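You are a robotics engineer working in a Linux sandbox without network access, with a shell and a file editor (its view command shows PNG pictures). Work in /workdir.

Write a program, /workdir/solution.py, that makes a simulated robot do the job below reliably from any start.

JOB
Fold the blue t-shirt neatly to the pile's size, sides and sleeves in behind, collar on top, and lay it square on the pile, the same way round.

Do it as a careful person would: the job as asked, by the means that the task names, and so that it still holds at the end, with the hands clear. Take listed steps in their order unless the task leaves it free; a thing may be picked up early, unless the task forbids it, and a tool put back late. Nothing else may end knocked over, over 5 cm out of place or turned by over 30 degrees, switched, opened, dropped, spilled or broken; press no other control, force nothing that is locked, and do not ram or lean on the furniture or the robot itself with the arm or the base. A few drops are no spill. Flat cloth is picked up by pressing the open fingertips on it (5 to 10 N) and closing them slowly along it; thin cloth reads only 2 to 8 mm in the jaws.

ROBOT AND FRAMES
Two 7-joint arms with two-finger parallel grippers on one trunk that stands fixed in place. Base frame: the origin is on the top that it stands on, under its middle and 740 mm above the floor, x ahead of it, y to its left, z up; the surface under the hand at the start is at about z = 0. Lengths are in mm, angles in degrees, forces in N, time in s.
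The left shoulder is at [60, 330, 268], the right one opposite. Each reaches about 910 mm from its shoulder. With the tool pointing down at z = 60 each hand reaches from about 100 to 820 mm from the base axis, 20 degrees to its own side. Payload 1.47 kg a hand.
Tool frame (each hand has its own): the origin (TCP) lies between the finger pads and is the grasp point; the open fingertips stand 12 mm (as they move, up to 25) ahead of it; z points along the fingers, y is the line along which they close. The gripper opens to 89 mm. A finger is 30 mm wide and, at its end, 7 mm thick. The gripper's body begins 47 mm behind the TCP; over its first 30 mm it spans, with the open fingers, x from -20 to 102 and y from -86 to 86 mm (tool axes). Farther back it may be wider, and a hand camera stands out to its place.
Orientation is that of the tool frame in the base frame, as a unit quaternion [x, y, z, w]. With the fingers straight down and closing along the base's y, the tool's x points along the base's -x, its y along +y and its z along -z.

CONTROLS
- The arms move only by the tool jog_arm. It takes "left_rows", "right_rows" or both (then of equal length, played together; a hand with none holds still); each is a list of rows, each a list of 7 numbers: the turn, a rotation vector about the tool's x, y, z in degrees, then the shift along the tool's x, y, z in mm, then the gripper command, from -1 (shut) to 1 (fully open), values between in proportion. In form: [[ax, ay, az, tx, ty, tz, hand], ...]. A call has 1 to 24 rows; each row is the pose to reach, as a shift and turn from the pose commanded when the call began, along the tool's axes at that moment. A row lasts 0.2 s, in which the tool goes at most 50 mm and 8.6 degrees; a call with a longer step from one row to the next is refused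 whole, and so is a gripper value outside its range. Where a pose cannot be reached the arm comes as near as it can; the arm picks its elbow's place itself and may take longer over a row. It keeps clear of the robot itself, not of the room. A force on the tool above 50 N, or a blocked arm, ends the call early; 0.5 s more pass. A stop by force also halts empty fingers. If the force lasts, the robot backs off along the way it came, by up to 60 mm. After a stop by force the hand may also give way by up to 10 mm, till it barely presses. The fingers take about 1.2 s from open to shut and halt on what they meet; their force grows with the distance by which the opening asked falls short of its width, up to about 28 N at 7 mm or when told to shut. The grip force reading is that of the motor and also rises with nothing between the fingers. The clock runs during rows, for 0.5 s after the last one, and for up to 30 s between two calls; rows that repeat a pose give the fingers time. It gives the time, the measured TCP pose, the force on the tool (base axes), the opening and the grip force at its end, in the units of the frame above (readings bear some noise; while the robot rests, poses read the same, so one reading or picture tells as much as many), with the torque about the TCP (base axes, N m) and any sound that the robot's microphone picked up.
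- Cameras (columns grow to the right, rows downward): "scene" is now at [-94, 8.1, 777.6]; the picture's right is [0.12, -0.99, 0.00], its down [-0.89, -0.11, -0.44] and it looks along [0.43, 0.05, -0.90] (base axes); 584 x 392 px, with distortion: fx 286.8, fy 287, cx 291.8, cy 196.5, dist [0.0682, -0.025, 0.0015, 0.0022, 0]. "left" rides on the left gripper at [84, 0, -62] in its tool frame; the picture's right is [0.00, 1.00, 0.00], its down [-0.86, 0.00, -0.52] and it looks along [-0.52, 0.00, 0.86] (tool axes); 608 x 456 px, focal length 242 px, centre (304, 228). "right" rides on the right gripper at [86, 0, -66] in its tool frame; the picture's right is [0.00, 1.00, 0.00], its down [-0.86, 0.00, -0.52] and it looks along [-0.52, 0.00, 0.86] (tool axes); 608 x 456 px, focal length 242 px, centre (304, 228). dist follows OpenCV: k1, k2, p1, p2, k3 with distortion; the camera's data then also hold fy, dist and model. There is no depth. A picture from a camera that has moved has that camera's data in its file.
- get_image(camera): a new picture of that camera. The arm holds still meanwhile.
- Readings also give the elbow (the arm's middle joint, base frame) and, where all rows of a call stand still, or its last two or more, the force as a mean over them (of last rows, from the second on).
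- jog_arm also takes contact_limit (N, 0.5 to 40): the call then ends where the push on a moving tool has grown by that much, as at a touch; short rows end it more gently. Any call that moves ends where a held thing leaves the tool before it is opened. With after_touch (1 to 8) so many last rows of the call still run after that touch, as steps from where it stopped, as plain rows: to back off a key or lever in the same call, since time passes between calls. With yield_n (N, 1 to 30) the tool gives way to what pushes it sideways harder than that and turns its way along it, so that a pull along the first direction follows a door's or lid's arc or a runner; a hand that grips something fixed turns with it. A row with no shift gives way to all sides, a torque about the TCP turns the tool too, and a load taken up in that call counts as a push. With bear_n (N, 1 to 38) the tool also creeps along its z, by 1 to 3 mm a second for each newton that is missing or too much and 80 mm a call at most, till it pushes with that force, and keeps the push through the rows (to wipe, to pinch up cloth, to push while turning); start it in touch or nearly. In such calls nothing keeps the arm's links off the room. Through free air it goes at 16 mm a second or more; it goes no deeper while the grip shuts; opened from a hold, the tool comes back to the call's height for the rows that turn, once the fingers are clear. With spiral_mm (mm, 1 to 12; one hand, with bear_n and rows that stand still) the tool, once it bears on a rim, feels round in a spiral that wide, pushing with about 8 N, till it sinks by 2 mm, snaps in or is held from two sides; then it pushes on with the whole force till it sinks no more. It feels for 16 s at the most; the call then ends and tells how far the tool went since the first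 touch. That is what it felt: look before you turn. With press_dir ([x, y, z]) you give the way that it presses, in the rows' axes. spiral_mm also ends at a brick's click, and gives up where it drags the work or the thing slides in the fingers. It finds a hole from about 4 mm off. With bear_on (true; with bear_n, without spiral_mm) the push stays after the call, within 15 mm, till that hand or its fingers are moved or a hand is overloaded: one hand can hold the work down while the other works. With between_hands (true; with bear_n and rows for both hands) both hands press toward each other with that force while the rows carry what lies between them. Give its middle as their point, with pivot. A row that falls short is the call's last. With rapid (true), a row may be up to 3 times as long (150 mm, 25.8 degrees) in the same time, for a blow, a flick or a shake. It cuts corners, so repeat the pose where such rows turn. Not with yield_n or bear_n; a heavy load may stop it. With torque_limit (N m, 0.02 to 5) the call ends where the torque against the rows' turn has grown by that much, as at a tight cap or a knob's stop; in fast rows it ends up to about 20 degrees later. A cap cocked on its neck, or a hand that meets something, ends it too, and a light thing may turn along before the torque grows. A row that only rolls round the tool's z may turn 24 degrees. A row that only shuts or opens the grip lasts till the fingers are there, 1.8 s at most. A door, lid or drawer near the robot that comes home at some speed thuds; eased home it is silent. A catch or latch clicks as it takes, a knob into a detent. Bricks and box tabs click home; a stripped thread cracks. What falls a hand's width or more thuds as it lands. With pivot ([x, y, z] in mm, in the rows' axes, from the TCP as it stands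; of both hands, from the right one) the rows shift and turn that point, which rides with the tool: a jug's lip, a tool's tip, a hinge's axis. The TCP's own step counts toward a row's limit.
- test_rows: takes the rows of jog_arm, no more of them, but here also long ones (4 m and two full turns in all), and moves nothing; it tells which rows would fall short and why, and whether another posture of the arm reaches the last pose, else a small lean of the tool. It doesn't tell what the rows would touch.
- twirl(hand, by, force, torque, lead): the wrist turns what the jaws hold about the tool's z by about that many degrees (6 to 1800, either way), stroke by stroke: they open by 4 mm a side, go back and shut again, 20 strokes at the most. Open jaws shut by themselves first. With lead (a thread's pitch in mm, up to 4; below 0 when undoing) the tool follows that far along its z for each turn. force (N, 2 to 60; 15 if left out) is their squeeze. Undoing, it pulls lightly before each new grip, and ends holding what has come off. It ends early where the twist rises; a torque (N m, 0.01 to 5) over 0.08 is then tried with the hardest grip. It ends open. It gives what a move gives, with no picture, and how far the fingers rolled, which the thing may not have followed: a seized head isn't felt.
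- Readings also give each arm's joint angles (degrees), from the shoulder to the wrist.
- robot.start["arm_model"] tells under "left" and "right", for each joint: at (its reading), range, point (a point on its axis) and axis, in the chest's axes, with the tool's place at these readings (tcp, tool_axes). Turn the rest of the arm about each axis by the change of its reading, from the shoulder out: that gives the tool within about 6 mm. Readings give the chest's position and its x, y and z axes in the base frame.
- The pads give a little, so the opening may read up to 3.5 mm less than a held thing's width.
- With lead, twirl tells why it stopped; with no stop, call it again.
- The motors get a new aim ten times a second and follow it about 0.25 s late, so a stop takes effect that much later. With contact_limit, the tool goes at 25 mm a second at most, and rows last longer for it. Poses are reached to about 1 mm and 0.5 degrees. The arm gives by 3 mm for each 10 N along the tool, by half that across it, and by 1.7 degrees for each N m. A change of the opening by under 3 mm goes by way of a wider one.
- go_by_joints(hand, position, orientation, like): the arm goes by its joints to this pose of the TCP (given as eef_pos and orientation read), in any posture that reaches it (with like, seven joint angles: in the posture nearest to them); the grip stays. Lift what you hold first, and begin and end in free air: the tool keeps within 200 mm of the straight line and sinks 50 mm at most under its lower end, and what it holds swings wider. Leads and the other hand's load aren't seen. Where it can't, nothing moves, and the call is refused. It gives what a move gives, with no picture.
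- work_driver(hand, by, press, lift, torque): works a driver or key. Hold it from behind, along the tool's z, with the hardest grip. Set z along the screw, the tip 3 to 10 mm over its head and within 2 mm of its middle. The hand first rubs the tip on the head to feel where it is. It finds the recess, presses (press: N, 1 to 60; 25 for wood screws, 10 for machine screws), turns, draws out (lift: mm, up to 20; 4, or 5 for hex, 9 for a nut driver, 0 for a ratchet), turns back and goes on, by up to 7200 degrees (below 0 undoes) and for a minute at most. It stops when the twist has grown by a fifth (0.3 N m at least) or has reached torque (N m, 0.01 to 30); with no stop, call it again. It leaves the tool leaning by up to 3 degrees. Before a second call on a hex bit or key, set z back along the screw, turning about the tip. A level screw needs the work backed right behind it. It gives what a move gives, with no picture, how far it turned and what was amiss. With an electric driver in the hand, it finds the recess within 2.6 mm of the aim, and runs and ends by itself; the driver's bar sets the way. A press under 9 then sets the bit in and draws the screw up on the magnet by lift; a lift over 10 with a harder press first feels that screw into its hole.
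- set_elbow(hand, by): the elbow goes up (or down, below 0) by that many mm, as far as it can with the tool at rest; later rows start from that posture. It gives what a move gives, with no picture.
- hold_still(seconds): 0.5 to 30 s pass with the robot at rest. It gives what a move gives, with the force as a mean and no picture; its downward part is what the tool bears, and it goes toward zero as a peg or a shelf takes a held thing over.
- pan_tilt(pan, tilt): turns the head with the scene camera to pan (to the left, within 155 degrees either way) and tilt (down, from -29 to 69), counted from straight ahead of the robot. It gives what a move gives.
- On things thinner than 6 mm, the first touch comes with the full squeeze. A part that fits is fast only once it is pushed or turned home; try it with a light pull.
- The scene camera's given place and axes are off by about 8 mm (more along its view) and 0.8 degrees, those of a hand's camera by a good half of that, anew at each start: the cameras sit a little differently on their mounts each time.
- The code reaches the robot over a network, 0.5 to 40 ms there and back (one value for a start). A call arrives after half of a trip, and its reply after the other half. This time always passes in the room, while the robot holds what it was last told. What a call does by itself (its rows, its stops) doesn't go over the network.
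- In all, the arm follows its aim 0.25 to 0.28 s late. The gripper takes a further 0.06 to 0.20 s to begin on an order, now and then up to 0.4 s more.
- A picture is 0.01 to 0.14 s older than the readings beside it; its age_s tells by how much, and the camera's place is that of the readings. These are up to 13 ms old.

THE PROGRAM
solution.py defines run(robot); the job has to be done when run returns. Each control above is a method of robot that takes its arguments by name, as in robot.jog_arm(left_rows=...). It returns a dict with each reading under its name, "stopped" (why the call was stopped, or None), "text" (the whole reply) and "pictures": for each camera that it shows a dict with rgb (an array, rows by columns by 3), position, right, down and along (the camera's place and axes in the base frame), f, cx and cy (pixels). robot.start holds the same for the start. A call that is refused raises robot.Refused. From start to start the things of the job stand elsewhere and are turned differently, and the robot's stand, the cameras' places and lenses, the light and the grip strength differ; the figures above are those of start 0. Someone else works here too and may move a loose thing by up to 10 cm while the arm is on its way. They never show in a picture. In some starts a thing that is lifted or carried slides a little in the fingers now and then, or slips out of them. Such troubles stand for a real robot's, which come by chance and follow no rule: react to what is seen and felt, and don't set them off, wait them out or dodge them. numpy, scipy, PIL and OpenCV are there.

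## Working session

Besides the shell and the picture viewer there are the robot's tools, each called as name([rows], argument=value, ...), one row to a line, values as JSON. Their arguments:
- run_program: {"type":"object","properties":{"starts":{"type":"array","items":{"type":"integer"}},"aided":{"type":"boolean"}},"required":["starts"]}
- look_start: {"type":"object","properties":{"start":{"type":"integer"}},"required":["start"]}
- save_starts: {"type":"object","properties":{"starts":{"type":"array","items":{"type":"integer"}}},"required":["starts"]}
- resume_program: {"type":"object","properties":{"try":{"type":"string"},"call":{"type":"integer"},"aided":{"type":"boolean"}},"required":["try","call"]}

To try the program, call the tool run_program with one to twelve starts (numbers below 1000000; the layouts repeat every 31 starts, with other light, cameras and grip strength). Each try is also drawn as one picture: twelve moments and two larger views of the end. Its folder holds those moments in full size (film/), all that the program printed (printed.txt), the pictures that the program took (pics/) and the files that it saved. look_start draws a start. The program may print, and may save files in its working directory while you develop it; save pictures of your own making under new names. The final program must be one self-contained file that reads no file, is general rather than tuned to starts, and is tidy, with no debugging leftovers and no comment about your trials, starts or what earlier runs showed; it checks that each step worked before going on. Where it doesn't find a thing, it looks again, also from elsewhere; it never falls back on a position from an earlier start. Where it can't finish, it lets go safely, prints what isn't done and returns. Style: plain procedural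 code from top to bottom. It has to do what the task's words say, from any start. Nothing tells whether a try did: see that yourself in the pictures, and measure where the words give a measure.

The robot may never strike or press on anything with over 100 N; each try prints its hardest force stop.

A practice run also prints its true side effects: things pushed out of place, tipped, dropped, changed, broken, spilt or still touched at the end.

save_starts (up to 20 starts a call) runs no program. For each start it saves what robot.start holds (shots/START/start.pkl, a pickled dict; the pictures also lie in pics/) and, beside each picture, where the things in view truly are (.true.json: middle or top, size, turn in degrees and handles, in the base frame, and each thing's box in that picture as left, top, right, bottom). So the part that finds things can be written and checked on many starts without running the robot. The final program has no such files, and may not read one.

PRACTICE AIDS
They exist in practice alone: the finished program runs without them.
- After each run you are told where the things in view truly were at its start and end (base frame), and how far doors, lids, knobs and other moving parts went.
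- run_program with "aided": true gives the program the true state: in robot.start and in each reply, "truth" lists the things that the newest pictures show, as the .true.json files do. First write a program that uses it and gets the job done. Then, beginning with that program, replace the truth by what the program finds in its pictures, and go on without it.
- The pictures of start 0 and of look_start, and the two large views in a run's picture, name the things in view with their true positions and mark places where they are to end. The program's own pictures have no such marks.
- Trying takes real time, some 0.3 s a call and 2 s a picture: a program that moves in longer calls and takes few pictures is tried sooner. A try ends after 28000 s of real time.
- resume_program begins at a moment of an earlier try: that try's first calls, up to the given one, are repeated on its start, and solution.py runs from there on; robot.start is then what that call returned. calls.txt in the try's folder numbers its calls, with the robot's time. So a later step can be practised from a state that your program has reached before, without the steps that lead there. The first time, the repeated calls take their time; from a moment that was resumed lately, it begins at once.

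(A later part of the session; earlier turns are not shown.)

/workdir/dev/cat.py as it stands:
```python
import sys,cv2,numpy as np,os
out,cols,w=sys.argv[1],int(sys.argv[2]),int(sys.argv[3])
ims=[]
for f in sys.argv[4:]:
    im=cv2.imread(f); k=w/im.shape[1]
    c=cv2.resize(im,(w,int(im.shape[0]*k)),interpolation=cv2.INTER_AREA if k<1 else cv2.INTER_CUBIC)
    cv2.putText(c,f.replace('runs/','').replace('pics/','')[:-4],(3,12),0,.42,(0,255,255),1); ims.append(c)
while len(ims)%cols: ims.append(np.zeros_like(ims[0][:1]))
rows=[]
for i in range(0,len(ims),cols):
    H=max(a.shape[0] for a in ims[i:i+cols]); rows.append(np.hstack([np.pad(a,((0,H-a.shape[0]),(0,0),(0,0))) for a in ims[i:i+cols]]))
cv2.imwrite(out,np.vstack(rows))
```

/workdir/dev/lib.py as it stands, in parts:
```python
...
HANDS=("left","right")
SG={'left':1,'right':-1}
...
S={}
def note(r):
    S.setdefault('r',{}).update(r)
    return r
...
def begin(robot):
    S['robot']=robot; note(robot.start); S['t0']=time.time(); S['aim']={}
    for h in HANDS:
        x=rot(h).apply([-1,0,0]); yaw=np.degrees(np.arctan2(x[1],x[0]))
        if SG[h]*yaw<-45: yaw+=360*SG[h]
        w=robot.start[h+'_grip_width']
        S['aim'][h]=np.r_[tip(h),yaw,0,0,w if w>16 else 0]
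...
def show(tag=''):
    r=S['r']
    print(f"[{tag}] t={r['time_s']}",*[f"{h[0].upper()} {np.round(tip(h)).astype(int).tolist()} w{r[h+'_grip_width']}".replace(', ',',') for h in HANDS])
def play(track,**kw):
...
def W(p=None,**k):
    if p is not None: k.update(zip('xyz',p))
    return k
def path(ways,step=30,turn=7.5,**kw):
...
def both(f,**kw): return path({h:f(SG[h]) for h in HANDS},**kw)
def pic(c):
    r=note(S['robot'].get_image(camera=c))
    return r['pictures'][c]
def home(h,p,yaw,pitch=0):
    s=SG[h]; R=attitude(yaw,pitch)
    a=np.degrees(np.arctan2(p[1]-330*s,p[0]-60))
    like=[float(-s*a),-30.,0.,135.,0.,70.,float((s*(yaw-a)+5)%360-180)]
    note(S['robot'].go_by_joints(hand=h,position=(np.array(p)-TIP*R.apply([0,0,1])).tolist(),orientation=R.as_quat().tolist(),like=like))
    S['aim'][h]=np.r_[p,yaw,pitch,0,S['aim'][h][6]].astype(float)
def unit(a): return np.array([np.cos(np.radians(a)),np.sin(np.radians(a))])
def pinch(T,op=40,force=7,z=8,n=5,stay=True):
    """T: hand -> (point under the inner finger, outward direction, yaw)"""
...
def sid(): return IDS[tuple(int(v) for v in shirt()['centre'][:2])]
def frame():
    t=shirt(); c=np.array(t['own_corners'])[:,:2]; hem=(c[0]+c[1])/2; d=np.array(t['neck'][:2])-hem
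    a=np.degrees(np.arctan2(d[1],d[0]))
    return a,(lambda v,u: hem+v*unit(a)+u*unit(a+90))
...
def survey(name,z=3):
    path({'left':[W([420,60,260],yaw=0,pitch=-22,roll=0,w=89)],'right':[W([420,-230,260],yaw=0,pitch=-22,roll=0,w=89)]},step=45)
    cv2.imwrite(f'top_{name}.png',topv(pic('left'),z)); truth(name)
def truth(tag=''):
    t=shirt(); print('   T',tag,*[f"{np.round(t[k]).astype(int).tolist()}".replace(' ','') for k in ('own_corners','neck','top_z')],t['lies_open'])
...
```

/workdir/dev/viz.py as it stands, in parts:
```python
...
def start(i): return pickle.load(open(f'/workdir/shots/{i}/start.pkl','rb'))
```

run_program(starts=[0,1,2,3,4,5,8,9], aided=true)

```text
start 0: the program ran to its end; ended at 65 s after 28 calls; force stops 0; side effects: none; picture: runs/009_start0/film.png
truly, at the start (base frame, mm): blue t-shirt middle [307.0, -30.0, 2.0], its own corners (two of the hem, then the upper outer ends) [[95.0, 112.0, 2.0], [109.0, -189.0, 2.0], [418.0, -255.0, 3.0], [398.0, 205.0, 3.0]], the middle of its top edge [487.0, -22.0, 2.0], 100% lying open; folded blue t-shirt middle [287.0, 383.0, 51.0], turned -90.0 degrees; folded blue t-shirt middle [282.0, 384.0, 30.0], turned -89.0 degrees; folded blue t-shirt middle [288.0, 378.0, 10.0], turned -91.0 degrees
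truly, at the end (base frame, mm): blue t-shirt middle [338.0, 16.0, 10.0], its own corners (two of the hem, then the upper outer ends) [[523.0, 61.0, 10.0], [530.0, -28.0, 23.0], [245.0, 18.0, 30.0], [246.0, 9.0, 16.0]], the middle of its top edge [265.0, -2.0, 5.0], 46% lying open; folded blue t-shirt middle [287.0, 383.0, 51.0], turned -90.0 degrees; folded blue t-shirt middle [282.0, 384.0, 30.0], turned -89.0 degrees; folded blue t-shirt middle [288.0, 378.0, 10.0], turned -91.0 degrees
[pinch] t=9.6 L [405,129,2] w3.7 R [419,-179,2] w4.5
   T 0flip [[530,155,2],[535,-145,6],[238,-220,9],[234,219,9]] [263,-2,6] 38 0.9
[pinch] t=37.7 L [246,177,2] w3.9 R [503,127,2] w2.6
[over] t=42.0 L [250,-2,9] w3.9 R [505,63,7] w2.6
   T 1side [[522,45,10],[540,-142,4],[246,-230,9],[248,-21,29]] [266,-25,8] 37 0.68
[pinch] t=54.0 L [512,-113,2] w5.0 R [257,-187,2] w3.5
[over] t=58.5 L [508,-59,8] w3.3 R [249,3,10] w3.5
   T 2side [[523,61,10],[530,-28,23],[245,18,30],[246,9,16]] [265,-2,5] 48 0.46

start 1: the program ran to its end; ended at 72 s after 29 calls; force stops 0; side effects: none; picture: runs/009_start1/film.png
truly, at the start (base frame, mm): blue t-shirt middle [316.0, -35.0, 2.0], its own corners (two of the hem, then the upper outer ends) [[94.0, 89.0, 2.0], [131.0, -210.0, 3.0], [444.0, -251.0, 3.0], [387.0, 205.0, 3.0]], the middle of its top edge [495.0, -13.0, 2.0], 100% lying open; folded blue t-shirt middle [287.0, 383.0, 51.0], turned -90.0 degrees; folded blue t-shirt middle [282.0, 384.0, 30.0], turned -89.0 degrees; folded blue t-shirt middle [288.0, 378.0, 10.0], turned -91.0 degrees
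truly, at the end (base frame, mm): blue t-shirt middle [345.0, 20.0, 11.0], its own corners (two of the hem, then the upper outer ends) [[535.0, 66.0, 14.0], [533.0, 23.0, 17.0], [239.0, 54.0, 28.0], [240.0, 21.0, 24.0]], the middle of its top edge [263.0, -16.0, 6.0], 42% lying open; folded blue t-shirt middle [287.0, 383.0, 51.0], turned -90.0 degrees; folded blue t-shirt middle [282.0, 384.0, 30.0], turned -89.0 degrees; folded blue t-shirt middle [288.0, 378.0, 10.0], turned -91.0 degrees
[pinch] t=9.3 L [401,131,2] w3.1 R [439,-176,2] w3.4
   T 0flip [[545,147,2],[542,-150,7],[234,-221,5],[239,221,6]] [265,-1,9] 43 0.92
[pinch] t=38.2 L [250,178,2] w4.4 R [518,119,2] w2.8
[over] t=43.3 L [248,1,9] w4.4 R [516,58,6] w2.3
   T 1side [[540,25,14],[542,-184,5],[239,-258,3],[241,-23,23]] [267,-48,6] 38 0.72
[pinch] t=57.1 L [515,-157,2] w3.1 R [250,-216,2] w3.4
[over] t=63.7 L [514,-30,12] w2.4 R [249,32,11] w3.2
   T 2side [[535,66,14],[533,23,17],[239,54,28],[240,21,24]] [263,-16,6] 54 0.42

start 2: the program ran to its end; ended at 65 s after 28 calls; force stops 0; side effects: none; picture: runs/009_start2/film.png
truly, at the start (base frame, mm): blue t-shirt middle [260.0, -2.0, 2.0], its own corners (two of the hem, then the upper outer ends) [[52.0, 145.0, 2.0], [58.0, -156.0, 2.0], [365.0, -230.0, 3.0], [357.0, 230.0, 3.0]], the middle of its top edge [440.0, 1.0, 2.0], 100% lying open; folded blue t-shirt middle [287.0, 383.0, 51.0], turned -90.0 degrees; folded blue t-shirt middle [282.0, 384.0, 30.0], turned -89.0 degrees; folded blue t-shirt middle [288.0, 378.0, 10.0], turned -91.0 degrees
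truly, at the end (base frame, mm): blue t-shirt middle [334.0, 11.0, 10.0], its own corners (two of the hem, then the upper outer ends) [[532.0, 39.0, 19.0], [518.0, -52.0, 22.0], [226.0, 8.0, 22.0], [238.0, 52.0, 22.0]], the middle of its top edge [267.0, 16.0, 6.0], 48% lying open; folded blue t-shirt middle [287.0, 383.0, 51.0], turned -90.0 degrees; folded blue t-shirt middle [282.0, 384.0, 30.0], turned -89.0 degrees; folded blue t-shirt middle [288.0, 378.0, 10.0], turned -91.0 degrees
[pinch] t=9.5 L [363,154,2] w4.2 R [367,-155,2] w4.3
   T 0flip [[533,142,2],[526,-154,6],[222,-221,8],[234,219,8]] [263,0,6] 38 0.9
[pinch] t=37.8 L [244,176,2] w4.3 R [505,114,2] w4.3
[over] t=41.9 L [237,5,8] w4.3 R [503,56,7] w3.7
   T 1side [[530,41,19],[526,-153,7],[222,-221,9],[235,14,26]] [267,-2,6] 38 0.69
[pinch] t=54.1 L [498,-124,2] w4.1 R [235,-178,2] w3.7
[over] t=58.4 L [500,-67,8] w4.1 R [237,-1,10] w3.2
   T 2side [[532,39,19],[518,-52,22],[226,8,22],[238,52,22]] [267,16,6] 37 0.48

start 3: the program ran to its end; ended at 68 s after 28 calls; force stops 0; side effects: none; picture: runs/009_start3/film.png
truly, at the start (base frame, mm): blue t-shirt middle [328.0, -22.0, 2.0], its own corners (two of the hem, then the upper outer ends) [[153.0, 163.0, 2.0], [99.0, -133.0, 2.0], [385.0, -266.0, 3.0], [469.0, 186.0, 3.0]], the middle of its top edge [505.0, -54.0, 2.0], 100% lying open; folded blue t-shirt middle [287.0, 383.0, 51.0], turned -90.0 degrees; folded blue t-shirt middle [282.0, 384.0, 30.0], turned -89.0 degrees; folded blue t-shirt middle [288.0, 378.0, 10.0], turned -91.0 degrees
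truly, at the end (base frame, mm): blue t-shirt middle [356.0, 5.0, 8.0], its own corners (two of the hem, then the upper outer ends) [[554.0, 37.0, 28.0], [538.0, -53.0, 17.0], [250.0, 2.0, 26.0], [263.0, 19.0, 20.0]], the middle of its top edge [191.0, 25.0, 2.0], 55% lying open; folded blue t-shirt middle [287.0, 383.0, 51.0], turned -90.0 degrees; folded blue t-shirt middle [282.0, 384.0, 30.0], turned -89.0 degrees; folded blue t-shirt middle [288.0, 378.0, 10.0], turned -91.0 degrees
[pinch] t=9.7 L [460,111,2] w4.2 R [404,-192,2] w3.2
   T 0flip [[557,147,2],[554,-151,3],[249,-223,6],[260,218,6]] [189,1,2] 25 0.99
[pinch] t=39.6 L [271,176,2] w3.9 R [529,120,2] w4.2
[over] t=43.7 L [268,6,8] w3.9 R [529,59,10] w2.7
   T 1side [[553,32,28],[547,-156,3],[250,-223,6],[262,1,24]] [190,4,2] 28 0.76
[pinch] t=57.4 L [519,-129,2] w3.7 R [261,-181,3] w3.5
[over] t=61.9 L [520,-56,7] w2.4 R [261,0,11] w3.2
   T 2side [[554,37,28],[538,-53,17],[250,2,26],[263,19,20]] [191,25,2] 35 0.55

start 4: the program ran to its end; ended at 70 s after 29 calls; force stops 0; side effects: none; picture: runs/009_start4/film.png
truly, at the start (base frame, mm): blue t-shirt middle [254.0, -27.0, 2.0], its own corners (two of the hem, then the upper outer ends) [[35.0, 103.0, 2.0], [65.0, -196.0, 2.0], [377.0, -246.0, 3.0], [332.0, 212.0, 3.0]], the middle of its top edge [433.0, -9.0, 2.0], 100% lying open; folded blue t-shirt middle [287.0, 383.0, 51.0], turned -90.0 degrees; folded blue t-shirt middle [282.0, 384.0, 30.0], turned -89.0 degrees; folded blue t-shirt middle [288.0, 378.0, 10.0], turned -91.0 degrees
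truly, at the end (base frame, mm): blue t-shirt middle [339.0, 10.0, 10.0], its own corners (two of the hem, then the upper outer ends) [[531.0, 39.0, 16.0], [536.0, -41.0, 11.0], [250.0, 46.0, 30.0], [240.0, 1.0, 24.0]], the middle of its top edge [255.0, -9.0, 5.0], 47% lying open; folded blue t-shirt middle [287.0, 383.0, 51.0], turned -90.0 degrees; folded blue t-shirt middle [282.0, 384.0, 30.0], turned -89.0 degrees; folded blue t-shirt middle [288.0, 378.0, 10.0], turned -91.0 degrees
[pinch] t=9.3 L [344,137,2] w4.2 R [373,-170,2] w3.8
   T 0flip [[538,149,2],[537,-149,7],[231,-222,6],[232,221,8]] [265,-2,7] 39 0.91
[pinch] t=39.1 L [243,185,2] w4.6 R [510,127,2] w2.5
[over] t=43.6 L [243,-8,10] w4.6 R [511,55,7] w2.9
   T 1side [[531,37,17],[545,-147,5],[245,-240,5],[246,-37,32]] [260,-41,12] 41 0.69
[pinch] t=55.9 L [518,-126,2] w2.9 R [257,-204,2] w3.8
[over] t=62.5 L [516,-58,13] w2.9 R [254,19,11] w3.8
   T 2side [[531,39,16],[536,-41,11],[250,46,30],[240,1,24]] [255,-9,5] 51 0.47

start 5: the program ran to its end; ended at 67 s after 29 calls; force stops 0; side effects: none; picture: runs/009_start5/film.png
truly, at the start (base frame, mm): blue t-shirt middle [323.0, -63.0, 2.0], its own corners (two of the hem, then the upper outer ends) [[100.0, 60.0, 2.0], [139.0, -239.0, 3.0], [452.0, -279.0, 3.0], [394.0, 178.0, 3.0]], the middle of its top edge [501.0, -41.0, 2.0], 100% lying open; folded blue t-shirt middle [287.0, 383.0, 51.0], turned -90.0 degrees; folded blue t-shirt middle [282.0, 384.0, 30.0], turned -89.0 degrees; folded blue t-shirt middle [288.0, 378.0, 10.0], turned -91.0 degrees
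truly, at the end (base frame, mm): blue t-shirt middle [352.0, 29.0, 7.0], its own corners (two of the hem, then the upper outer ends) [[548.0, 66.0, 11.0], [554.0, 2.0, 13.0], [277.0, 68.0, 26.0], [256.0, 11.0, 18.0]], the middle of its top edge [176.0, 13.0, 2.0], 51% lying open; folded blue t-shirt middle [287.0, 383.0, 51.0], turned -90.0 degrees; folded blue t-shirt middle [282.0, 384.0, 30.0], turned -89.0 degrees; folded blue t-shirt middle [288.0, 378.0, 10.0], turned -91.0 degrees
[pinch] t=9.5 L [408,102,2] w3.6 R [447,-204,2] w4.0
   T 0flip [[554,150,2],[554,-148,6],[254,-219,3],[251,220,5]] [178,-1,2] 16 1.0
[pinch] t=37.7 L [263,183,2] w4.0 R [527,129,2] w2.6
[over] t=42.2 L [262,-2,7] w4.0 R [525,53,6] w2.6
   T 1side [[552,26,11],[562,-163,4],[270,-251,3],[259,-47,20]] [179,-35,2] 22 0.79
[pinch] t=54.7 L [534,-141,2] w2.8 R [281,-214,2] w3.9
[over] t=60.6 L [535,-41,12] w2.8 R [280,32,12] w3.9
   T 2side [[548,66,11],[554,2,13],[277,68,26],[256,11,18]] [176,13,2] 33 0.51

start 8: the program ran to its end; ended at 68 s after 28 calls; force stops 0; side effects: none; picture: runs/009_start8/film.png
truly, at the start (base frame, mm): blue t-shirt middle [251.0, -33.0, 2.0], its own corners (two of the hem, then the upper outer ends) [[74.0, 150.0, 2.0], [23.0, -146.0, 3.0], [311.0, -277.0, 3.0], [389.0, 177.0, 3.0]], the middle of its top edge [428.0, -63.0, 2.0], 100% lying open; folded blue t-shirt middle [287.0, 383.0, 51.0], turned -90.0 degrees; folded blue t-shirt middle [282.0, 384.0, 30.0], turned -89.0 degrees; folded blue t-shirt middle [288.0, 378.0, 10.0], turned -91.0 degrees
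truly, at the end (base frame, mm): blue t-shirt middle [356.0, 2.0, 7.0], its own corners (two of the hem, then the upper outer ends) [[556.0, 46.0, 16.0], [556.0, -52.0, 20.0], [255.0, -1.0, 27.0], [255.0, 12.0, 17.0]], the middle of its top edge [182.0, 0.0, 2.0], 56% lying open; folded blue t-shirt middle [287.0, 383.0, 51.0], turned -90.0 degrees; folded blue t-shirt middle [282.0, 384.0, 30.0], turned -89.0 degrees; folded blue t-shirt middle [288.0, 378.0, 10.0], turned -91.0 degrees
[pinch] t=9.2 L [380,102,2] w3.6 R [329,-202,2] w4.4
   T 0flip [[554,154,2],[558,-142,3],[252,-222,6],[247,221,4]] [182,-2,2] 18 1.0
[pinch] t=38.6 L [259,179,2] w3.9 R [527,126,2] w5.7
[over] t=44.0 L [261,0,9] w3.9 R [527,64,6] w3.6
   T 1side [[554,47,16],[560,-137,8],[258,-224,6],[255,5,21]] [182,-1,2] 32 0.78
[pinch] t=57.1 L [534,-108,2] w3.9 R [269,-181,2] w4.7
[over] t=62.7 L [530,-62,7] w3.9 R [264,1,9] w4.2
   T 2side [[556,46,16],[556,-52,20],[255,-1,27],[255,12,17]] [182,0,2] 38 0.56

start 9: the program ran to its end; ended at 73 s after 29 calls; force stops 0; side effects: none; picture: runs/009_start9/film.png
truly, at the start (base frame, mm): blue t-shirt middle [334.0, -50.0, 2.0], its own corners (two of the hem, then the upper outer ends) [[123.0, 93.0, 2.0], [135.0, -208.0, 2.0], [443.0, -276.0, 3.0], [426.0, 184.0, 3.0]], the middle of its top edge [514.0, -43.0, 2.0], 100% lying open; folded blue t-shirt middle [287.0, 383.0, 51.0], turned -90.0 degrees; folded blue t-shirt middle [282.0, 384.0, 30.0], turned -89.0 degrees; folded blue t-shirt middle [288.0, 378.0, 10.0], turned -91.0 degrees
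truly, at the end (base frame, mm): blue t-shirt middle [361.0, 21.0, 8.0], its own corners (two of the hem, then the upper outer ends) [[554.0, 63.0, 10.0], [561.0, 22.0, 15.0], [264.0, 60.0, 22.0], [268.0, 17.0, 12.0]], the middle of its top edge [190.0, -9.0, 2.0], 48% lying open; folded blue t-shirt middle [287.0, 383.0, 51.0], turned -90.0 degrees; folded blue t-shirt middle [282.0, 384.0, 30.0], turned -89.0 degrees; folded blue t-shirt middle [288.0, 378.0, 10.0], turned -91.0 degrees
[pinch] t=9.4 L [433,109,2] w3.7 R [445,-199,2] w3.7
   T 0flip [[556,151,2],[555,-146,5],[258,-222,8],[260,218,6]] [185,-2,2] 19 0.99
[pinch] t=39.9 L [271,175,2] w3.9 R [528,122,2] w3.8
[over] t=44.0 L [272,4,8] w3.1 R [528,63,7] w2.2
   T 1side [[555,17,10],[561,-168,2],[267,-259,8],[268,-28,21]] [189,-42,2] 24 0.78
[pinch] t=58.7 L [534,-141,3] w3.6 R [278,-216,2] w3.6
[over] t=65.5 L [531,-38,12] w3.3 R [273,34,11] w3.6
   T 2side [[554,63,10],[561,22,15],[264,60,22],[268,17,12]] [190,-9,2] 36 0.48
```

```bash
cd /workdir; python3 dev/cat.py m1.png 6 290 runs/009*/top_*.png
```

```text
(no output)
```

View /workdir/m1.png

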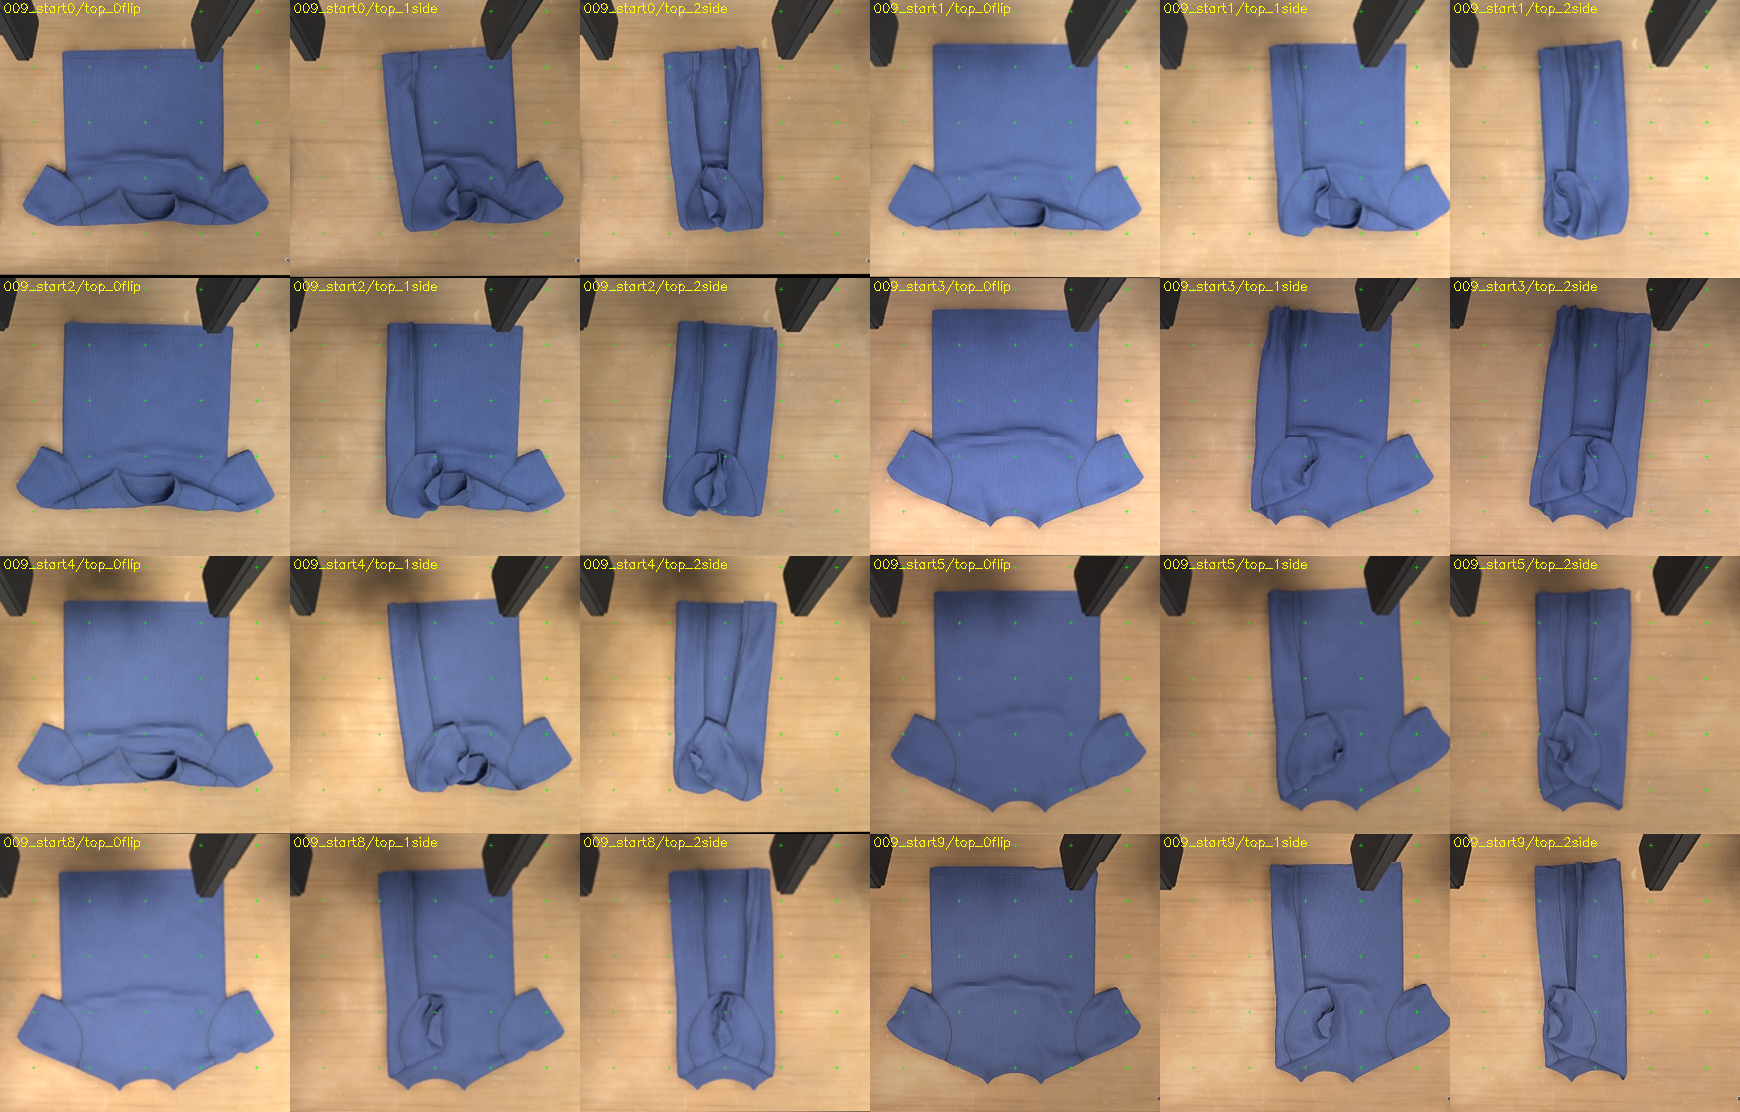

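```bash
cd /workdir; cat > dev/e6.py <<'EOF'
def run(robot):
    begin(robot)
    u,bite,mode={0:(150,28,'wide'),1:(150,28,'rise'),2:(150,28,'fast'),3:(150,28,'in'),4:(150,28,'iron'),5:(135,28,'wide'),8:(150,28,'drop'),9:(150,28,'back'),11:(135,28,'fast'),6:(150,28,'iron')}[sid()]
    a,P=frame()
    for h in HANDS: home(h,[380,190*SG[h],250],90*SG[h])
    v=398-(u-50)*.54-bite
    pinch({h:(P(v,u*SG[h]),unit(a),a+90*SG[h]) for h in HANDS},op=36)
    both(lambda s:[W([*P(v-30,u*s),95]),W([380,u*s,275],yaw=90*s),W([470,u*s,370]),W([600,u*s,370],pitch=15)],step=25)
    w=u-3
    if mode=='drop':
        both(lambda s:[W([600,w*s,v+20]),W([540,w*s,v-35],pitch=20),W([400,w*s,150]),W([300,w*s,70],pitch=10),W([250,w*s,45],pitch=0)],step=20)
        both(lambda s:[W([235,w*s,25],w=50),W([170,w*s,15]),W(z=50),W(x=240,z=125)],step=20)
    else:
        both(lambda s:[W([600,w*s,v+20]),W([540,w*s,v-35],pitch=20),W([400,w*s,130]),W([310,w*s,35],pitch=15),W([250,w*s,7],pitch=0)],step=20)
        pic('scene'); truth('laid')
    if mode=='wide': both(lambda s:[W(w=50),W(x=185),W(z=50),W(x=240,z=125)],step=12)
    if mode=='rise': both(lambda s:[W(w=50),W(x=230),W(x=180,z=25),W(z=50),W(x=240,z=125)],step=12)
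    if mode=='fast': both(lambda s:[W(w=50),W(x=205,y=(w-5)*s),W(x=160,y=(w-15)*s,z=14),W(z=50),W(x=240,z=125)],step=48)
    if mode=='in': both(lambda s:[W(w=50),W(x=245,y=(w-40)*s),W(x=170,y=75*s,z=12),W(z=50),W(x=240,z=125)],step=15)
    if mode=='back': both(lambda s:[W(w=60),W(z=50),W(x=330,y=125*s,w=0),W(z=5),W(x=170,y=110*s),W(z=50),W(x=240,z=125)],step=20)
    if mode=='iron':
        both(lambda s:[W(w=50),W(z=60)],step=20)
        path({'right':[W([490,-120,100],yaw=-90,w=0),W([520,0,40],yaw=-180),W(z=8)],'left':[W([300,150,100],yaw=45,w=0),W([370,45,40],yaw=0),W(z=20)]},step=40)
        play({'right':[S['aim']['right']]*3},bear_n=7,bear_on=True)
        pic('scene')
        for y in (45,-45):
            path({'left':[W([365,y,30]),W(z=4)]},step=30)
            path({'left':[W(x=150),W(z=40)]},step=20); show('iron'); truth()
        path({'right':[W(z=60),W([450,-150,120],yaw=-90)],'left':[W(x=200,z=80),W([250,100,120])]},step=30)
    survey('0flip')
EOF
cat dev/lib.py dev/e6.py > solution.py
```

```text
(no output)
```

run_program(starts=[0,1,2,3,4,5,6,8,9,11], aided=true)

```text
start 0: the program ran to its end; ended at 30 s after 13 calls; force stops 0; side effects: none; picture: runs/010_start0/film.png
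truly, at the start (base frame, mm): blue t-shirt middle [307.0, -30.0, 2.0], its own corners (two of the hem, then the upper outer ends) [[95.0, 112.0, 2.0], [109.0, -189.0, 2.0], [418.0, -255.0, 3.0], [398.0, 205.0, 3.0]], the middle of its top edge [487.0, -22.0, 2.0], 100% lying open; folded blue t-shirt middle [287.0, 383.0, 51.0], turned -90.0 degrees; folded blue t-shirt middle [282.0, 384.0, 30.0], turned -89.0 degrees; folded blue t-shirt middle [288.0, 378.0, 10.0], turned -91.0 degrees
truly, at the end (base frame, mm): blue t-shirt middle [364.0, 2.0, 5.0], its own corners (two of the hem, then the upper outer ends) [[555.0, 150.0, 2.0], [558.0, -144.0, 11.0], [285.0, -198.0, 1.0], [266.0, 218.0, 7.0]], the middle of its top edge [268.0, 0.0, 11.0], 90% lying open; folded blue t-shirt middle [287.0, 383.0, 51.0], turned -90.0 degrees; folded blue t-shirt middle [282.0, 384.0, 30.0], turned -89.0 degrees; folded blue t-shirt middle [288.0, 378.0, 10.0], turned -91.0 degrees
[pinch] t=9.7 L [414,123,2] w3.3 R [428,-174,2] w4.0
   T laid [[555,150,2],[558,-144,11],[292,-197,1],[284,213,2]] [296,0,7] 33 0.84
   T 0flip [[555,150,2],[558,-144,11],[285,-198,1],[266,218,7]] [268,0,11] 46 0.9

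start 1: the program ran to its end; ended at 30 s after 13 calls; force stops 0; side effects: none; picture: runs/010_start1/film.png
truly, at the start (base frame, mm): blue t-shirt middle [316.0, -35.0, 2.0], its own corners (two of the hem, then the upper outer ends) [[94.0, 89.0, 2.0], [131.0, -210.0, 3.0], [444.0, -251.0, 3.0], [387.0, 205.0, 3.0]], the middle of its top edge [495.0, -13.0, 2.0], 100% lying open; folded blue t-shirt middle [287.0, 383.0, 51.0], turned -90.0 degrees; folded blue t-shirt middle [282.0, 384.0, 30.0], turned -89.0 degrees; folded blue t-shirt middle [288.0, 378.0, 10.0], turned -91.0 degrees
truly, at the end (base frame, mm): blue t-shirt middle [367.0, 3.0, 5.0], its own corners (two of the hem, then the upper outer ends) [[553.0, 152.0, 2.0], [565.0, -143.0, 3.0], [292.0, -198.0, 1.0], [263.0, 222.0, 5.0]], the middle of its top edge [290.0, 0.0, 9.0], 88% lying open; folded blue t-shirt middle [287.0, 383.0, 51.0], turned -90.0 degrees; folded blue t-shirt middle [282.0, 384.0, 30.0], turned -89.0 degrees; folded blue t-shirt middle [288.0, 378.0, 10.0], turned -91.0 degrees
[pinch] t=9.4 L [410,127,2] w3.9 R [448,-170,2] w4.2
   T laid [[553,152,2],[565,-143,3],[292,-197,1],[264,221,5]] [296,1,12] 41 0.86
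   T 0flip [[553,152,2],[565,-143,3],[292,-198,1],[263,222,5]] [290,0,9] 45 0.88

start 2: the program ran to its end; ended at 28 s after 13 calls; force stops 0; side effects: none; picture: runs/010_start2/film.png
truly, at the start (base frame, mm): blue t-shirt middle [260.0, -2.0, 2.0], its own corners (two of the hem, then the upper outer ends) [[52.0, 145.0, 2.0], [58.0, -156.0, 2.0], [365.0, -230.0, 3.0], [357.0, 230.0, 3.0]], the middle of its top edge [440.0, 1.0, 2.0], 100% lying open; folded blue t-shirt middle [287.0, 383.0, 51.0], turned -90.0 degrees; folded blue t-shirt middle [282.0, 384.0, 30.0], turned -89.0 degrees; folded blue t-shirt middle [288.0, 378.0, 10.0], turned -91.0 degrees
truly, at the end (base frame, mm): blue t-shirt middle [362.0, 2.0, 4.0], its own corners (two of the hem, then the upper outer ends) [[561.0, 153.0, 2.0], [563.0, -142.0, 7.0], [277.0, -201.0, 1.0], [276.0, 201.0, 3.0]], the middle of its top edge [193.0, 0.0, 2.0], 98% lying open; folded blue t-shirt middle [287.0, 383.0, 51.0], turned -90.0 degrees; folded blue t-shirt middle [282.0, 384.0, 30.0], turned -89.0 degrees; folded blue t-shirt middle [288.0, 378.0, 10.0], turned -91.0 degrees
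[pinch] t=9.5 L [371,149,2] w3.0 R [375,-149,2] w3.5
   T laid [[561,153,2],[564,-142,7],[287,-194,1],[284,198,1]] [300,0,6] 29 0.85
   T 0flip [[561,153,2],[563,-142,7],[277,-201,1],[276,201,3]] [193,0,2] 23 0.98

start 3: the program crashed; ended at 27 s after 12 calls; force stops 1, the hardest at 54 N; side effects: none; picture: runs/010_start3/film.png
truly, at the start (base frame, mm): blue t-shirt middle [328.0, -22.0, 2.0], its own corners (two of the hem, then the upper outer ends) [[153.0, 163.0, 2.0], [99.0, -133.0, 2.0], [385.0, -266.0, 3.0], [469.0, 186.0, 3.0]], the middle of its top edge [505.0, -54.0, 2.0], 100% lying open; folded blue t-shirt middle [287.0, 383.0, 51.0], turned -90.0 degrees; folded blue t-shirt middle [282.0, 384.0, 30.0], turned -89.0 degrees; folded blue t-shirt middle [288.0, 378.0, 10.0], turned -91.0 degrees
truly, at the end (base frame, mm): blue t-shirt middle [304.0, -3.0, 5.0], its own corners (two of the hem, then the upper outer ends) [[504.0, 139.0, 2.0], [490.0, -159.0, 6.0], [192.0, -206.0, 17.0], [222.0, 195.0, 1.0]], the middle of its top edge [237.0, -1.0, 9.0], 85% lying open; folded blue t-shirt middle [287.0, 383.0, 51.0], turned -90.0 degrees; folded blue t-shirt middle [282.0, 384.0, 30.0], turned -89.0 degrees; folded blue t-shirt middle [288.0, 378.0, 10.0], turned -91.0 degrees
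[pinch] t=10.2 L [466,106,2] w3.4 R [412,-188,2] w3.4
   T laid [[562,146,2],[557,-149,5],[268,-216,2],[292,198,1]] [297,1,8] 35 0.87
SHORT left [240.0, 75.0, 125.0, 90.0, 0.0, 0.0, 50.0] [175.0, 92.0, 49.0] [58.0, -30.0, 6.0, 175.0, 15.0, 29.0, -39.0] stops so far: 1, the hardest at 54 N
stopped in row 16 (right hand): the force on the tool passed its limit at 54 N (the readings are from after the stop) (hand on the other arm); the commanded pose is now the measured one
SHORT right [240.0, -75.0, 125.0, -90.0, 0.0, 0.0, 50.0] [173.0, -94.0, 48.0] [60.0, -31.0, 4.0, 176.0, 14.0, 28.0, -38.0] stops so far: 1, the hardest at 54 N
stopped in row 16 (right hand): the force on the tool passed its limit at 54 N (the readings are from after the stop) (hand on the other arm); the commanded pose is now the measured one
STOPPED stopped in row 16 (right hand): the force on the tool passed its limit at 54 N (the readings are from after the stop) (hand on the other arm); the commanded pose is now the measured one
Traceback (most recent call last):
  File "solution.py", line 141, in run
    survey('0flip')
    ~~~~~~^^^^^^^^^
  File "solution.py", line 99, in survey
    path({'left':[W([420,60,260],yaw=0,pitch=-22,roll=0,w=89)],'right':[W([420,-230,260],yaw=0,pitch=-22,roll=0,w=89)]},step=45)
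    ~~~~^^^^^^^^^^^^^^^^^^^^^^^^^^^^^^^^^^^^^^^^^^^^^^^^^^^^^^^^^^^^^^^^^^^^^^^^^^^^^^^^^^^^^^^^^^^^^^^^^^^^^^^^^^^^^^^^^^^^^^^^
  File "solution.py", line 57, in path
    return play(track,**kw)
  File "solution.py", line 35, in play
    r=note(S['robot'].jog_arm(**{h+'_rows':[row(h,a) for a in t[i:i+m]] for h,t in track.items()},**kw))
           ~~~~~~~~~~~~~~~~~~^^^^^^^^^^^^^^^^^^^^^^^^^^^^^^^^^^^^^^^^^^^^^^^^^^^^^^^^^^^^^^^^^^^^^^^^^^
Refused: row 1 steps farther than a row can; nothing moved

start 4: the program ran to its end; ended at 45 s after 21 calls; force stops 1, the hardest at 57 N; side effects: none; picture: runs/010_start4/film.png
truly, at the start (base frame, mm): blue t-shirt middle [254.0, -27.0, 2.0], its own corners (two of the hem, then the upper outer ends) [[35.0, 103.0, 2.0], [65.0, -196.0, 2.0], [377.0, -246.0, 3.0], [332.0, 212.0, 3.0]], the middle of its top edge [433.0, -9.0, 2.0], 100% lying open; folded blue t-shirt middle [287.0, 383.0, 51.0], turned -90.0 degrees; folded blue t-shirt middle [282.0, 384.0, 30.0], turned -89.0 degrees; folded blue t-shirt middle [288.0, 378.0, 10.0], turned -91.0 degrees
truly, at the end (base frame, mm): blue t-shirt middle [202.0, -10.0, 7.0], its own corners (two of the hem, then the upper outer ends) [[375.0, 54.0, 14.0], [362.0, -77.0, 7.0], [149.0, -190.0, 13.0], [170.0, 180.0, 12.0]], the middle of its top edge [52.0, -1.0, 2.0], 72% lying open; folded blue t-shirt middle [287.0, 383.0, 51.0], turned -90.0 degrees; folded blue t-shirt middle [282.0, 384.0, 30.0], turned -89.0 degrees; folded blue t-shirt middle [288.0, 378.0, 10.0], turned -91.0 degrees
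[pinch] t=9.5 L [353,133,2] w3.2 R [382,-164,2] w3.6
   T laid [[562,156,2],[566,-143,7],[284,-212,6],[282,194,1]] [297,-1,8] 39 0.86
SHORT left [150.0, 45.0, 40.0, 0.0, 0.0, 0.0, 0.0] [213.0, 32.0, 15.0] [66.0, -4.0, -3.0, 160.0, -8.0, 20.0, -107.0] stops so far: 1, the hardest at 57 N
stopped in row 11 (left hand): the force on the tool passed its limit at 57 N (the readings are from after the stop); the commanded pose is now the measured one
STOPPED stopped in row 11 (left hand): the force on the tool passed its limit at 57 N (the readings are from after the stop); the commanded pose is now the measured one
[iron] t=33.0 L [213,32,15] w0.2 R [476,18,2] w0.0
   T  [[444,73,20],[488,-45,7],[289,-186,13],[239,192,5]] [135,-13,2] 31 0.74
SHORT left [150.0, -45.0, 40.0, 0.0, 0.0, 0.0, 0.0] [145.0, -40.0, 33.0] [76.0, 2.0, 1.0, 147.0, -0.0, 31.0, -103.0] stops so far: 1, the hardest at 57 N
[iron] t=38.0 L [145,-40,33] w0.2 R [489,14,2] w0.0
   T  [[375,54,14],[362,-77,7],[150,-190,13],[170,180,12]] [52,-1,2] 30 0.72
   T 0flip [[375,54,14],[362,-77,7],[149,-190,13],[170,180,12]] [52,-1,2] 30 0.72

start 5: the program ran to its end; ended at 32 s after 13 calls; force stops 0; side effects: none; picture: runs/010_start5/film.png
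truly, at the start (base frame, mm): blue t-shirt middle [323.0, -63.0, 2.0], its own corners (two of the hem, then the upper outer ends) [[100.0, 60.0, 2.0], [139.0, -239.0, 3.0], [452.0, -279.0, 3.0], [394.0, 178.0, 3.0]], the middle of its top edge [501.0, -41.0, 2.0], 100% lying open; folded blue t-shirt middle [287.0, 383.0, 51.0], turned -90.0 degrees; folded blue t-shirt middle [282.0, 384.0, 30.0], turned -89.0 degrees; folded blue t-shirt middle [288.0, 378.0, 10.0], turned -91.0 degrees
truly, at the end (base frame, mm): blue t-shirt middle [367.0, 2.0, 4.0], its own corners (two of the hem, then the upper outer ends) [[561.0, 153.0, 3.0], [566.0, -147.0, 7.0], [295.0, -184.0, 1.0], [294.0, 197.0, 1.0]], the middle of its top edge [193.0, 0.0, 2.0], 97% lying open; folded blue t-shirt middle [287.0, 383.0, 51.0], turned -90.0 degrees; folded blue t-shirt middle [282.0, 384.0, 30.0], turned -89.0 degrees; folded blue t-shirt middle [288.0, 378.0, 10.0], turned -91.0 degrees
[pinch] t=9.5 L [427,85,2] w4.3 R [460,-182,2] w4.1
   T laid [[561,153,2],[567,-146,8],[300,-183,2],[299,196,2]] [290,0,10] 38 0.85
   T 0flip [[561,153,3],[566,-147,7],[295,-184,1],[294,197,1]] [193,0,2] 24 0.97

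start 6: the program ran to its end; ended at 46 s after 21 calls; force stops 0; side effects: none; picture: runs/010_start6/film.png
truly, at the start (base frame, mm): blue t-shirt middle [302.0, -44.0, 2.0], its own corners (two of the hem, then the upper outer ends) [[55.0, 13.0, 2.0], [174.0, -264.0, 2.0], [486.0, -215.0, 3.0], [304.0, 207.0, 3.0]], the middle of its top edge [468.0, 27.0, 2.0], 100% lying open; folded blue t-shirt middle [287.0, 383.0, 51.0], turned -90.0 degrees; folded blue t-shirt middle [282.0, 384.0, 30.0], turned -89.0 degrees; folded blue t-shirt middle [288.0, 378.0, 10.0], turned -91.0 degrees
truly, at the end (base frame, mm): blue t-shirt middle [359.0, 2.0, 4.0], its own corners (two of the hem, then the upper outer ends) [[558.0, 151.0, 2.0], [560.0, -142.0, 8.0], [289.0, -190.0, 1.0], [274.0, 216.0, 6.0]], the middle of its top edge [184.0, -2.0, 2.0], 99% lying open; folded blue t-shirt middle [287.0, 383.0, 51.0], turned -90.0 degrees; folded blue t-shirt middle [282.0, 384.0, 30.0], turned -89.0 degrees; folded blue t-shirt middle [288.0, 378.0, 10.0], turned -91.0 degrees
[pinch] t=9.4 L [347,137,2] w3.6 R [465,-137,2] w3.7
   T laid [[558,150,2],[561,-143,7],[289,-190,1],[279,213,4]] [296,0,7] 33 0.86
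[iron] t=33.6 L [151,46,38] w0.0 R [521,1,1] w0.1
   T  [[558,151,2],[561,-142,8],[289,-190,1],[274,216,6]] [184,-2,2] 21 0.99
[iron] t=39.2 L [150,-46,42] w0.0 R [521,1,1] w0.1
   T  [[558,151,2],[561,-142,8],[289,-190,1],[274,216,6]] [184,-2,2] 21 0.99
   T 0flip [[558,151,2],[560,-142,8],[289,-190,1],[274,216,6]] [184,-2,2] 21 0.99

start 8: the program ran to its end; ended at 28 s after 12 calls; force stops 0; side effects: none; picture: runs/010_start8/film.png
truly, at the start (base frame, mm): blue t-shirt middle [251.0, -33.0, 2.0], its own corners (two of the hem, then the upper outer ends) [[74.0, 150.0, 2.0], [23.0, -146.0, 3.0], [311.0, -277.0, 3.0], [389.0, 177.0, 3.0]], the middle of its top edge [428.0, -63.0, 2.0], 100% lying open; folded blue t-shirt middle [287.0, 383.0, 51.0], turned -90.0 degrees; folded blue t-shirt middle [282.0, 384.0, 30.0], turned -89.0 degrees; folded blue t-shirt middle [288.0, 378.0, 10.0], turned -91.0 degrees
truly, at the end (base frame, mm): blue t-shirt middle [356.0, 1.0, 6.0], its own corners (two of the hem, then the upper outer ends) [[550.0, 144.0, 2.0], [539.0, -146.0, 2.0], [272.0, -199.0, 1.0], [266.0, 195.0, 1.0]], the middle of its top edge [282.0, -3.0, 6.0], 86% lying open; folded blue t-shirt middle [287.0, 383.0, 51.0], turned -90.0 degrees; folded blue t-shirt middle [282.0, 384.0, 30.0], turned -89.0 degrees; folded blue t-shirt middle [288.0, 378.0, 10.0], turned -91.0 degrees
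[pinch] t=9.2 L [387,95,2] w3.6 R [337,-198,2] w3.6
   T 0flip [[550,144,2],[539,-146,2],[272,-199,1],[266,195,1]] [282,-3,6] 40 0.86

start 9: the program ran to its end; ended at 33 s after 14 calls; force stops 0; side effects: none; picture: runs/010_start9/film.png
truly, at the start (base frame, mm): blue t-shirt middle [334.0, -50.0, 2.0], its own corners (two of the hem, then the upper outer ends) [[123.0, 93.0, 2.0], [135.0, -208.0, 2.0], [443.0, -276.0, 3.0], [426.0, 184.0, 3.0]], the middle of its top edge [514.0, -43.0, 2.0], 100% lying open; folded blue t-shirt middle [287.0, 383.0, 51.0], turned -90.0 degrees; folded blue t-shirt middle [282.0, 384.0, 30.0], turned -89.0 degrees; folded blue t-shirt middle [288.0, 378.0, 10.0], turned -91.0 degrees
truly, at the end (base frame, mm): blue t-shirt middle [235.0, 1.0, 5.0], its own corners (two of the hem, then the upper outer ends) [[405.0, 174.0, 2.0], [443.0, -123.0, 8.0], [184.0, -216.0, 5.0], [131.0, 196.0, 4.0]], the middle of its top edge [166.0, -11.0, 6.0], 85% lying open; folded blue t-shirt middle [287.0, 383.0, 51.0], turned -90.0 degrees; folded blue t-shirt middle [282.0, 384.0, 30.0], turned -89.0 degrees; folded blue t-shirt middle [288.0, 378.0, 10.0], turned -91.0 degrees
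[pinch] t=10.1 L [443,104,2] w3.3 R [452,-194,2] w3.3
   T laid [[560,151,2],[561,-147,5],[284,-213,4],[285,195,3]] [295,-1,9] 38 0.85
   T 0flip [[405,174,2],[443,-123,8],[184,-216,5],[131,196,4]] [166,-11,6] 31 0.85

start 11: the program ran to its end; ended at 28 s after 13 calls; force stops 0; side effects: none; picture: runs/010_start11/film.png
truly, at the start (base frame, mm): blue t-shirt middle [315.0, -101.0, 2.0], its own corners (two of the hem, then the upper outer ends) [[121.0, 63.0, 2.0], [100.0, -237.0, 2.0], [399.0, -338.0, 3.0], [432.0, 121.0, 3.0]], the middle of its top edge [494.0, -114.0, 2.0], 100% lying open; folded blue t-shirt middle [287.0, 333.0, 51.0], turned -90.0 degrees; folded blue t-shirt middle [282.0, 334.0, 30.0], turned -89.0 degrees; folded blue t-shirt middle [288.0, 328.0, 10.0], turned -91.0 degrees
truly, at the end (base frame, mm): blue t-shirt middle [362.0, 1.0, 3.0], its own corners (two of the hem, then the upper outer ends) [[561.0, 147.0, 2.0], [561.0, -146.0, 9.0], [281.0, -194.0, 1.0], [266.0, 219.0, 12.0]], the middle of its top edge [188.0, 0.0, 2.0], 99% lying open; folded blue t-shirt middle [287.0, 333.0, 51.0], turned -90.0 degrees; folded blue t-shirt middle [282.0, 334.0, 30.0], turned -89.0 degrees; folded blue t-shirt middle [288.0, 328.0, 10.0], turned -91.0 degrees
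[pinch] t=9.8 L [446,24,2] w3.0 R [427,-244,2] w4.1
   T laid [[564,147,9],[567,-143,9],[300,-188,1],[282,213,12]] [287,-2,13] 41 0.86
   T 0flip [[561,147,2],[561,-146,9],[281,-194,1],[266,219,12]] [188,0,2] 24 0.99
```

```bash
cd /workdir; python3 dev/cat.py m1.png 5 320 runs/010*/top_*.png
```

```text
(no output)
```

View /workdir/m1.png

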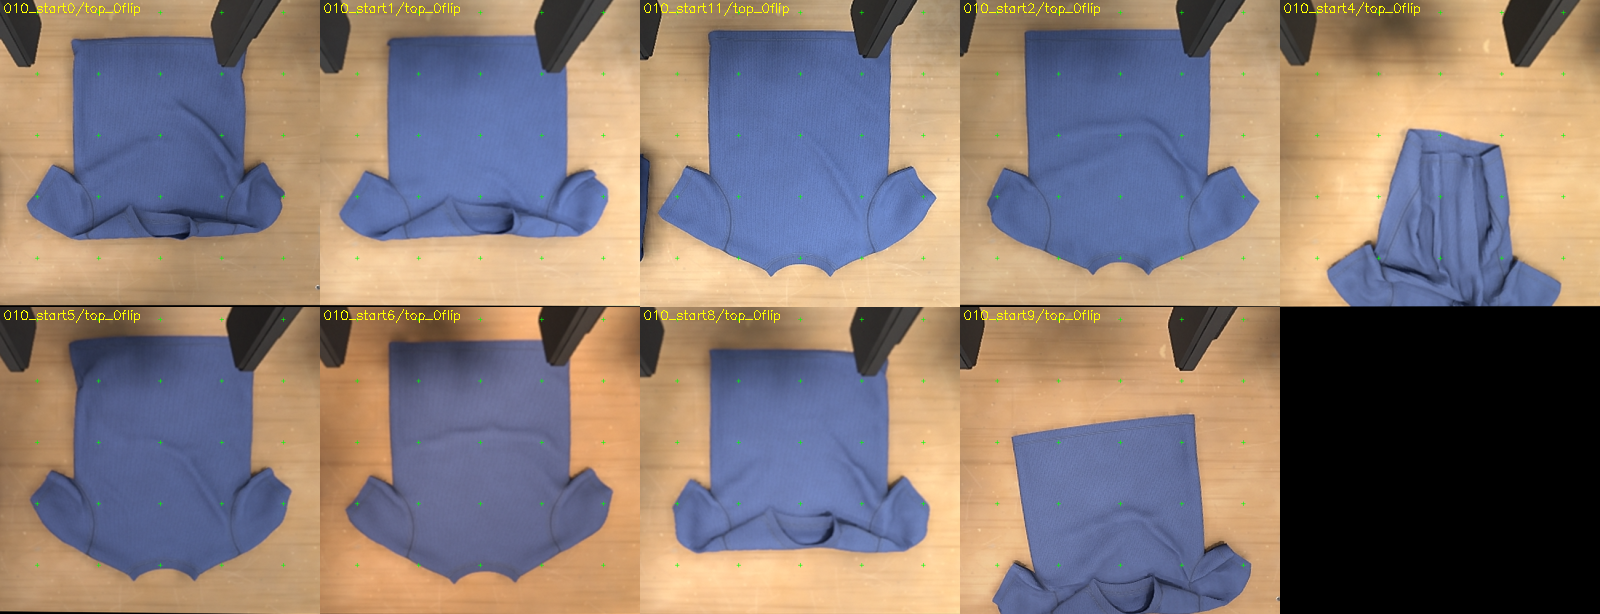

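```bash
cd /workdir; cat > dev/e7.py <<'EOF'
import pickle
def run(robot):
    begin(robot)
    V=[(h,robot.start['pictures'][h]) for h in HANDS]
    for h in HANDS: home(h,[450,150*SG[h],330],0,-22)
    V+=[(h,pic(h)) for h in HANDS]
    note(robot.pan_tilt(pan=0,tilt=62)); V.append(('scene',pic('scene')))
    both(lambda s:[W([380,190*s,260],pitch=0,yaw=90*s),W(yaw=270*s)],step=40,turn=8)
    V+=[(h,pic(h)) for h in HANDS]
    p=[t for t in robot.start['truth'] if t['name'].startswith('folded')][0]['centre']
    path({'left':[W([p[0]+60,p[1]-60,270],yaw=180),W([p[0]+70,p[1],270],yaw=0,pitch=-22)]},step=40,turn=8)
    V.append(('left',pic('left')))
    pickle.dump((V,robot.start['truth']),open('views.pkl','wb'))
EOF
cat dev/lib.py dev/e7.py > solution.py
```

```text
(no output)
```

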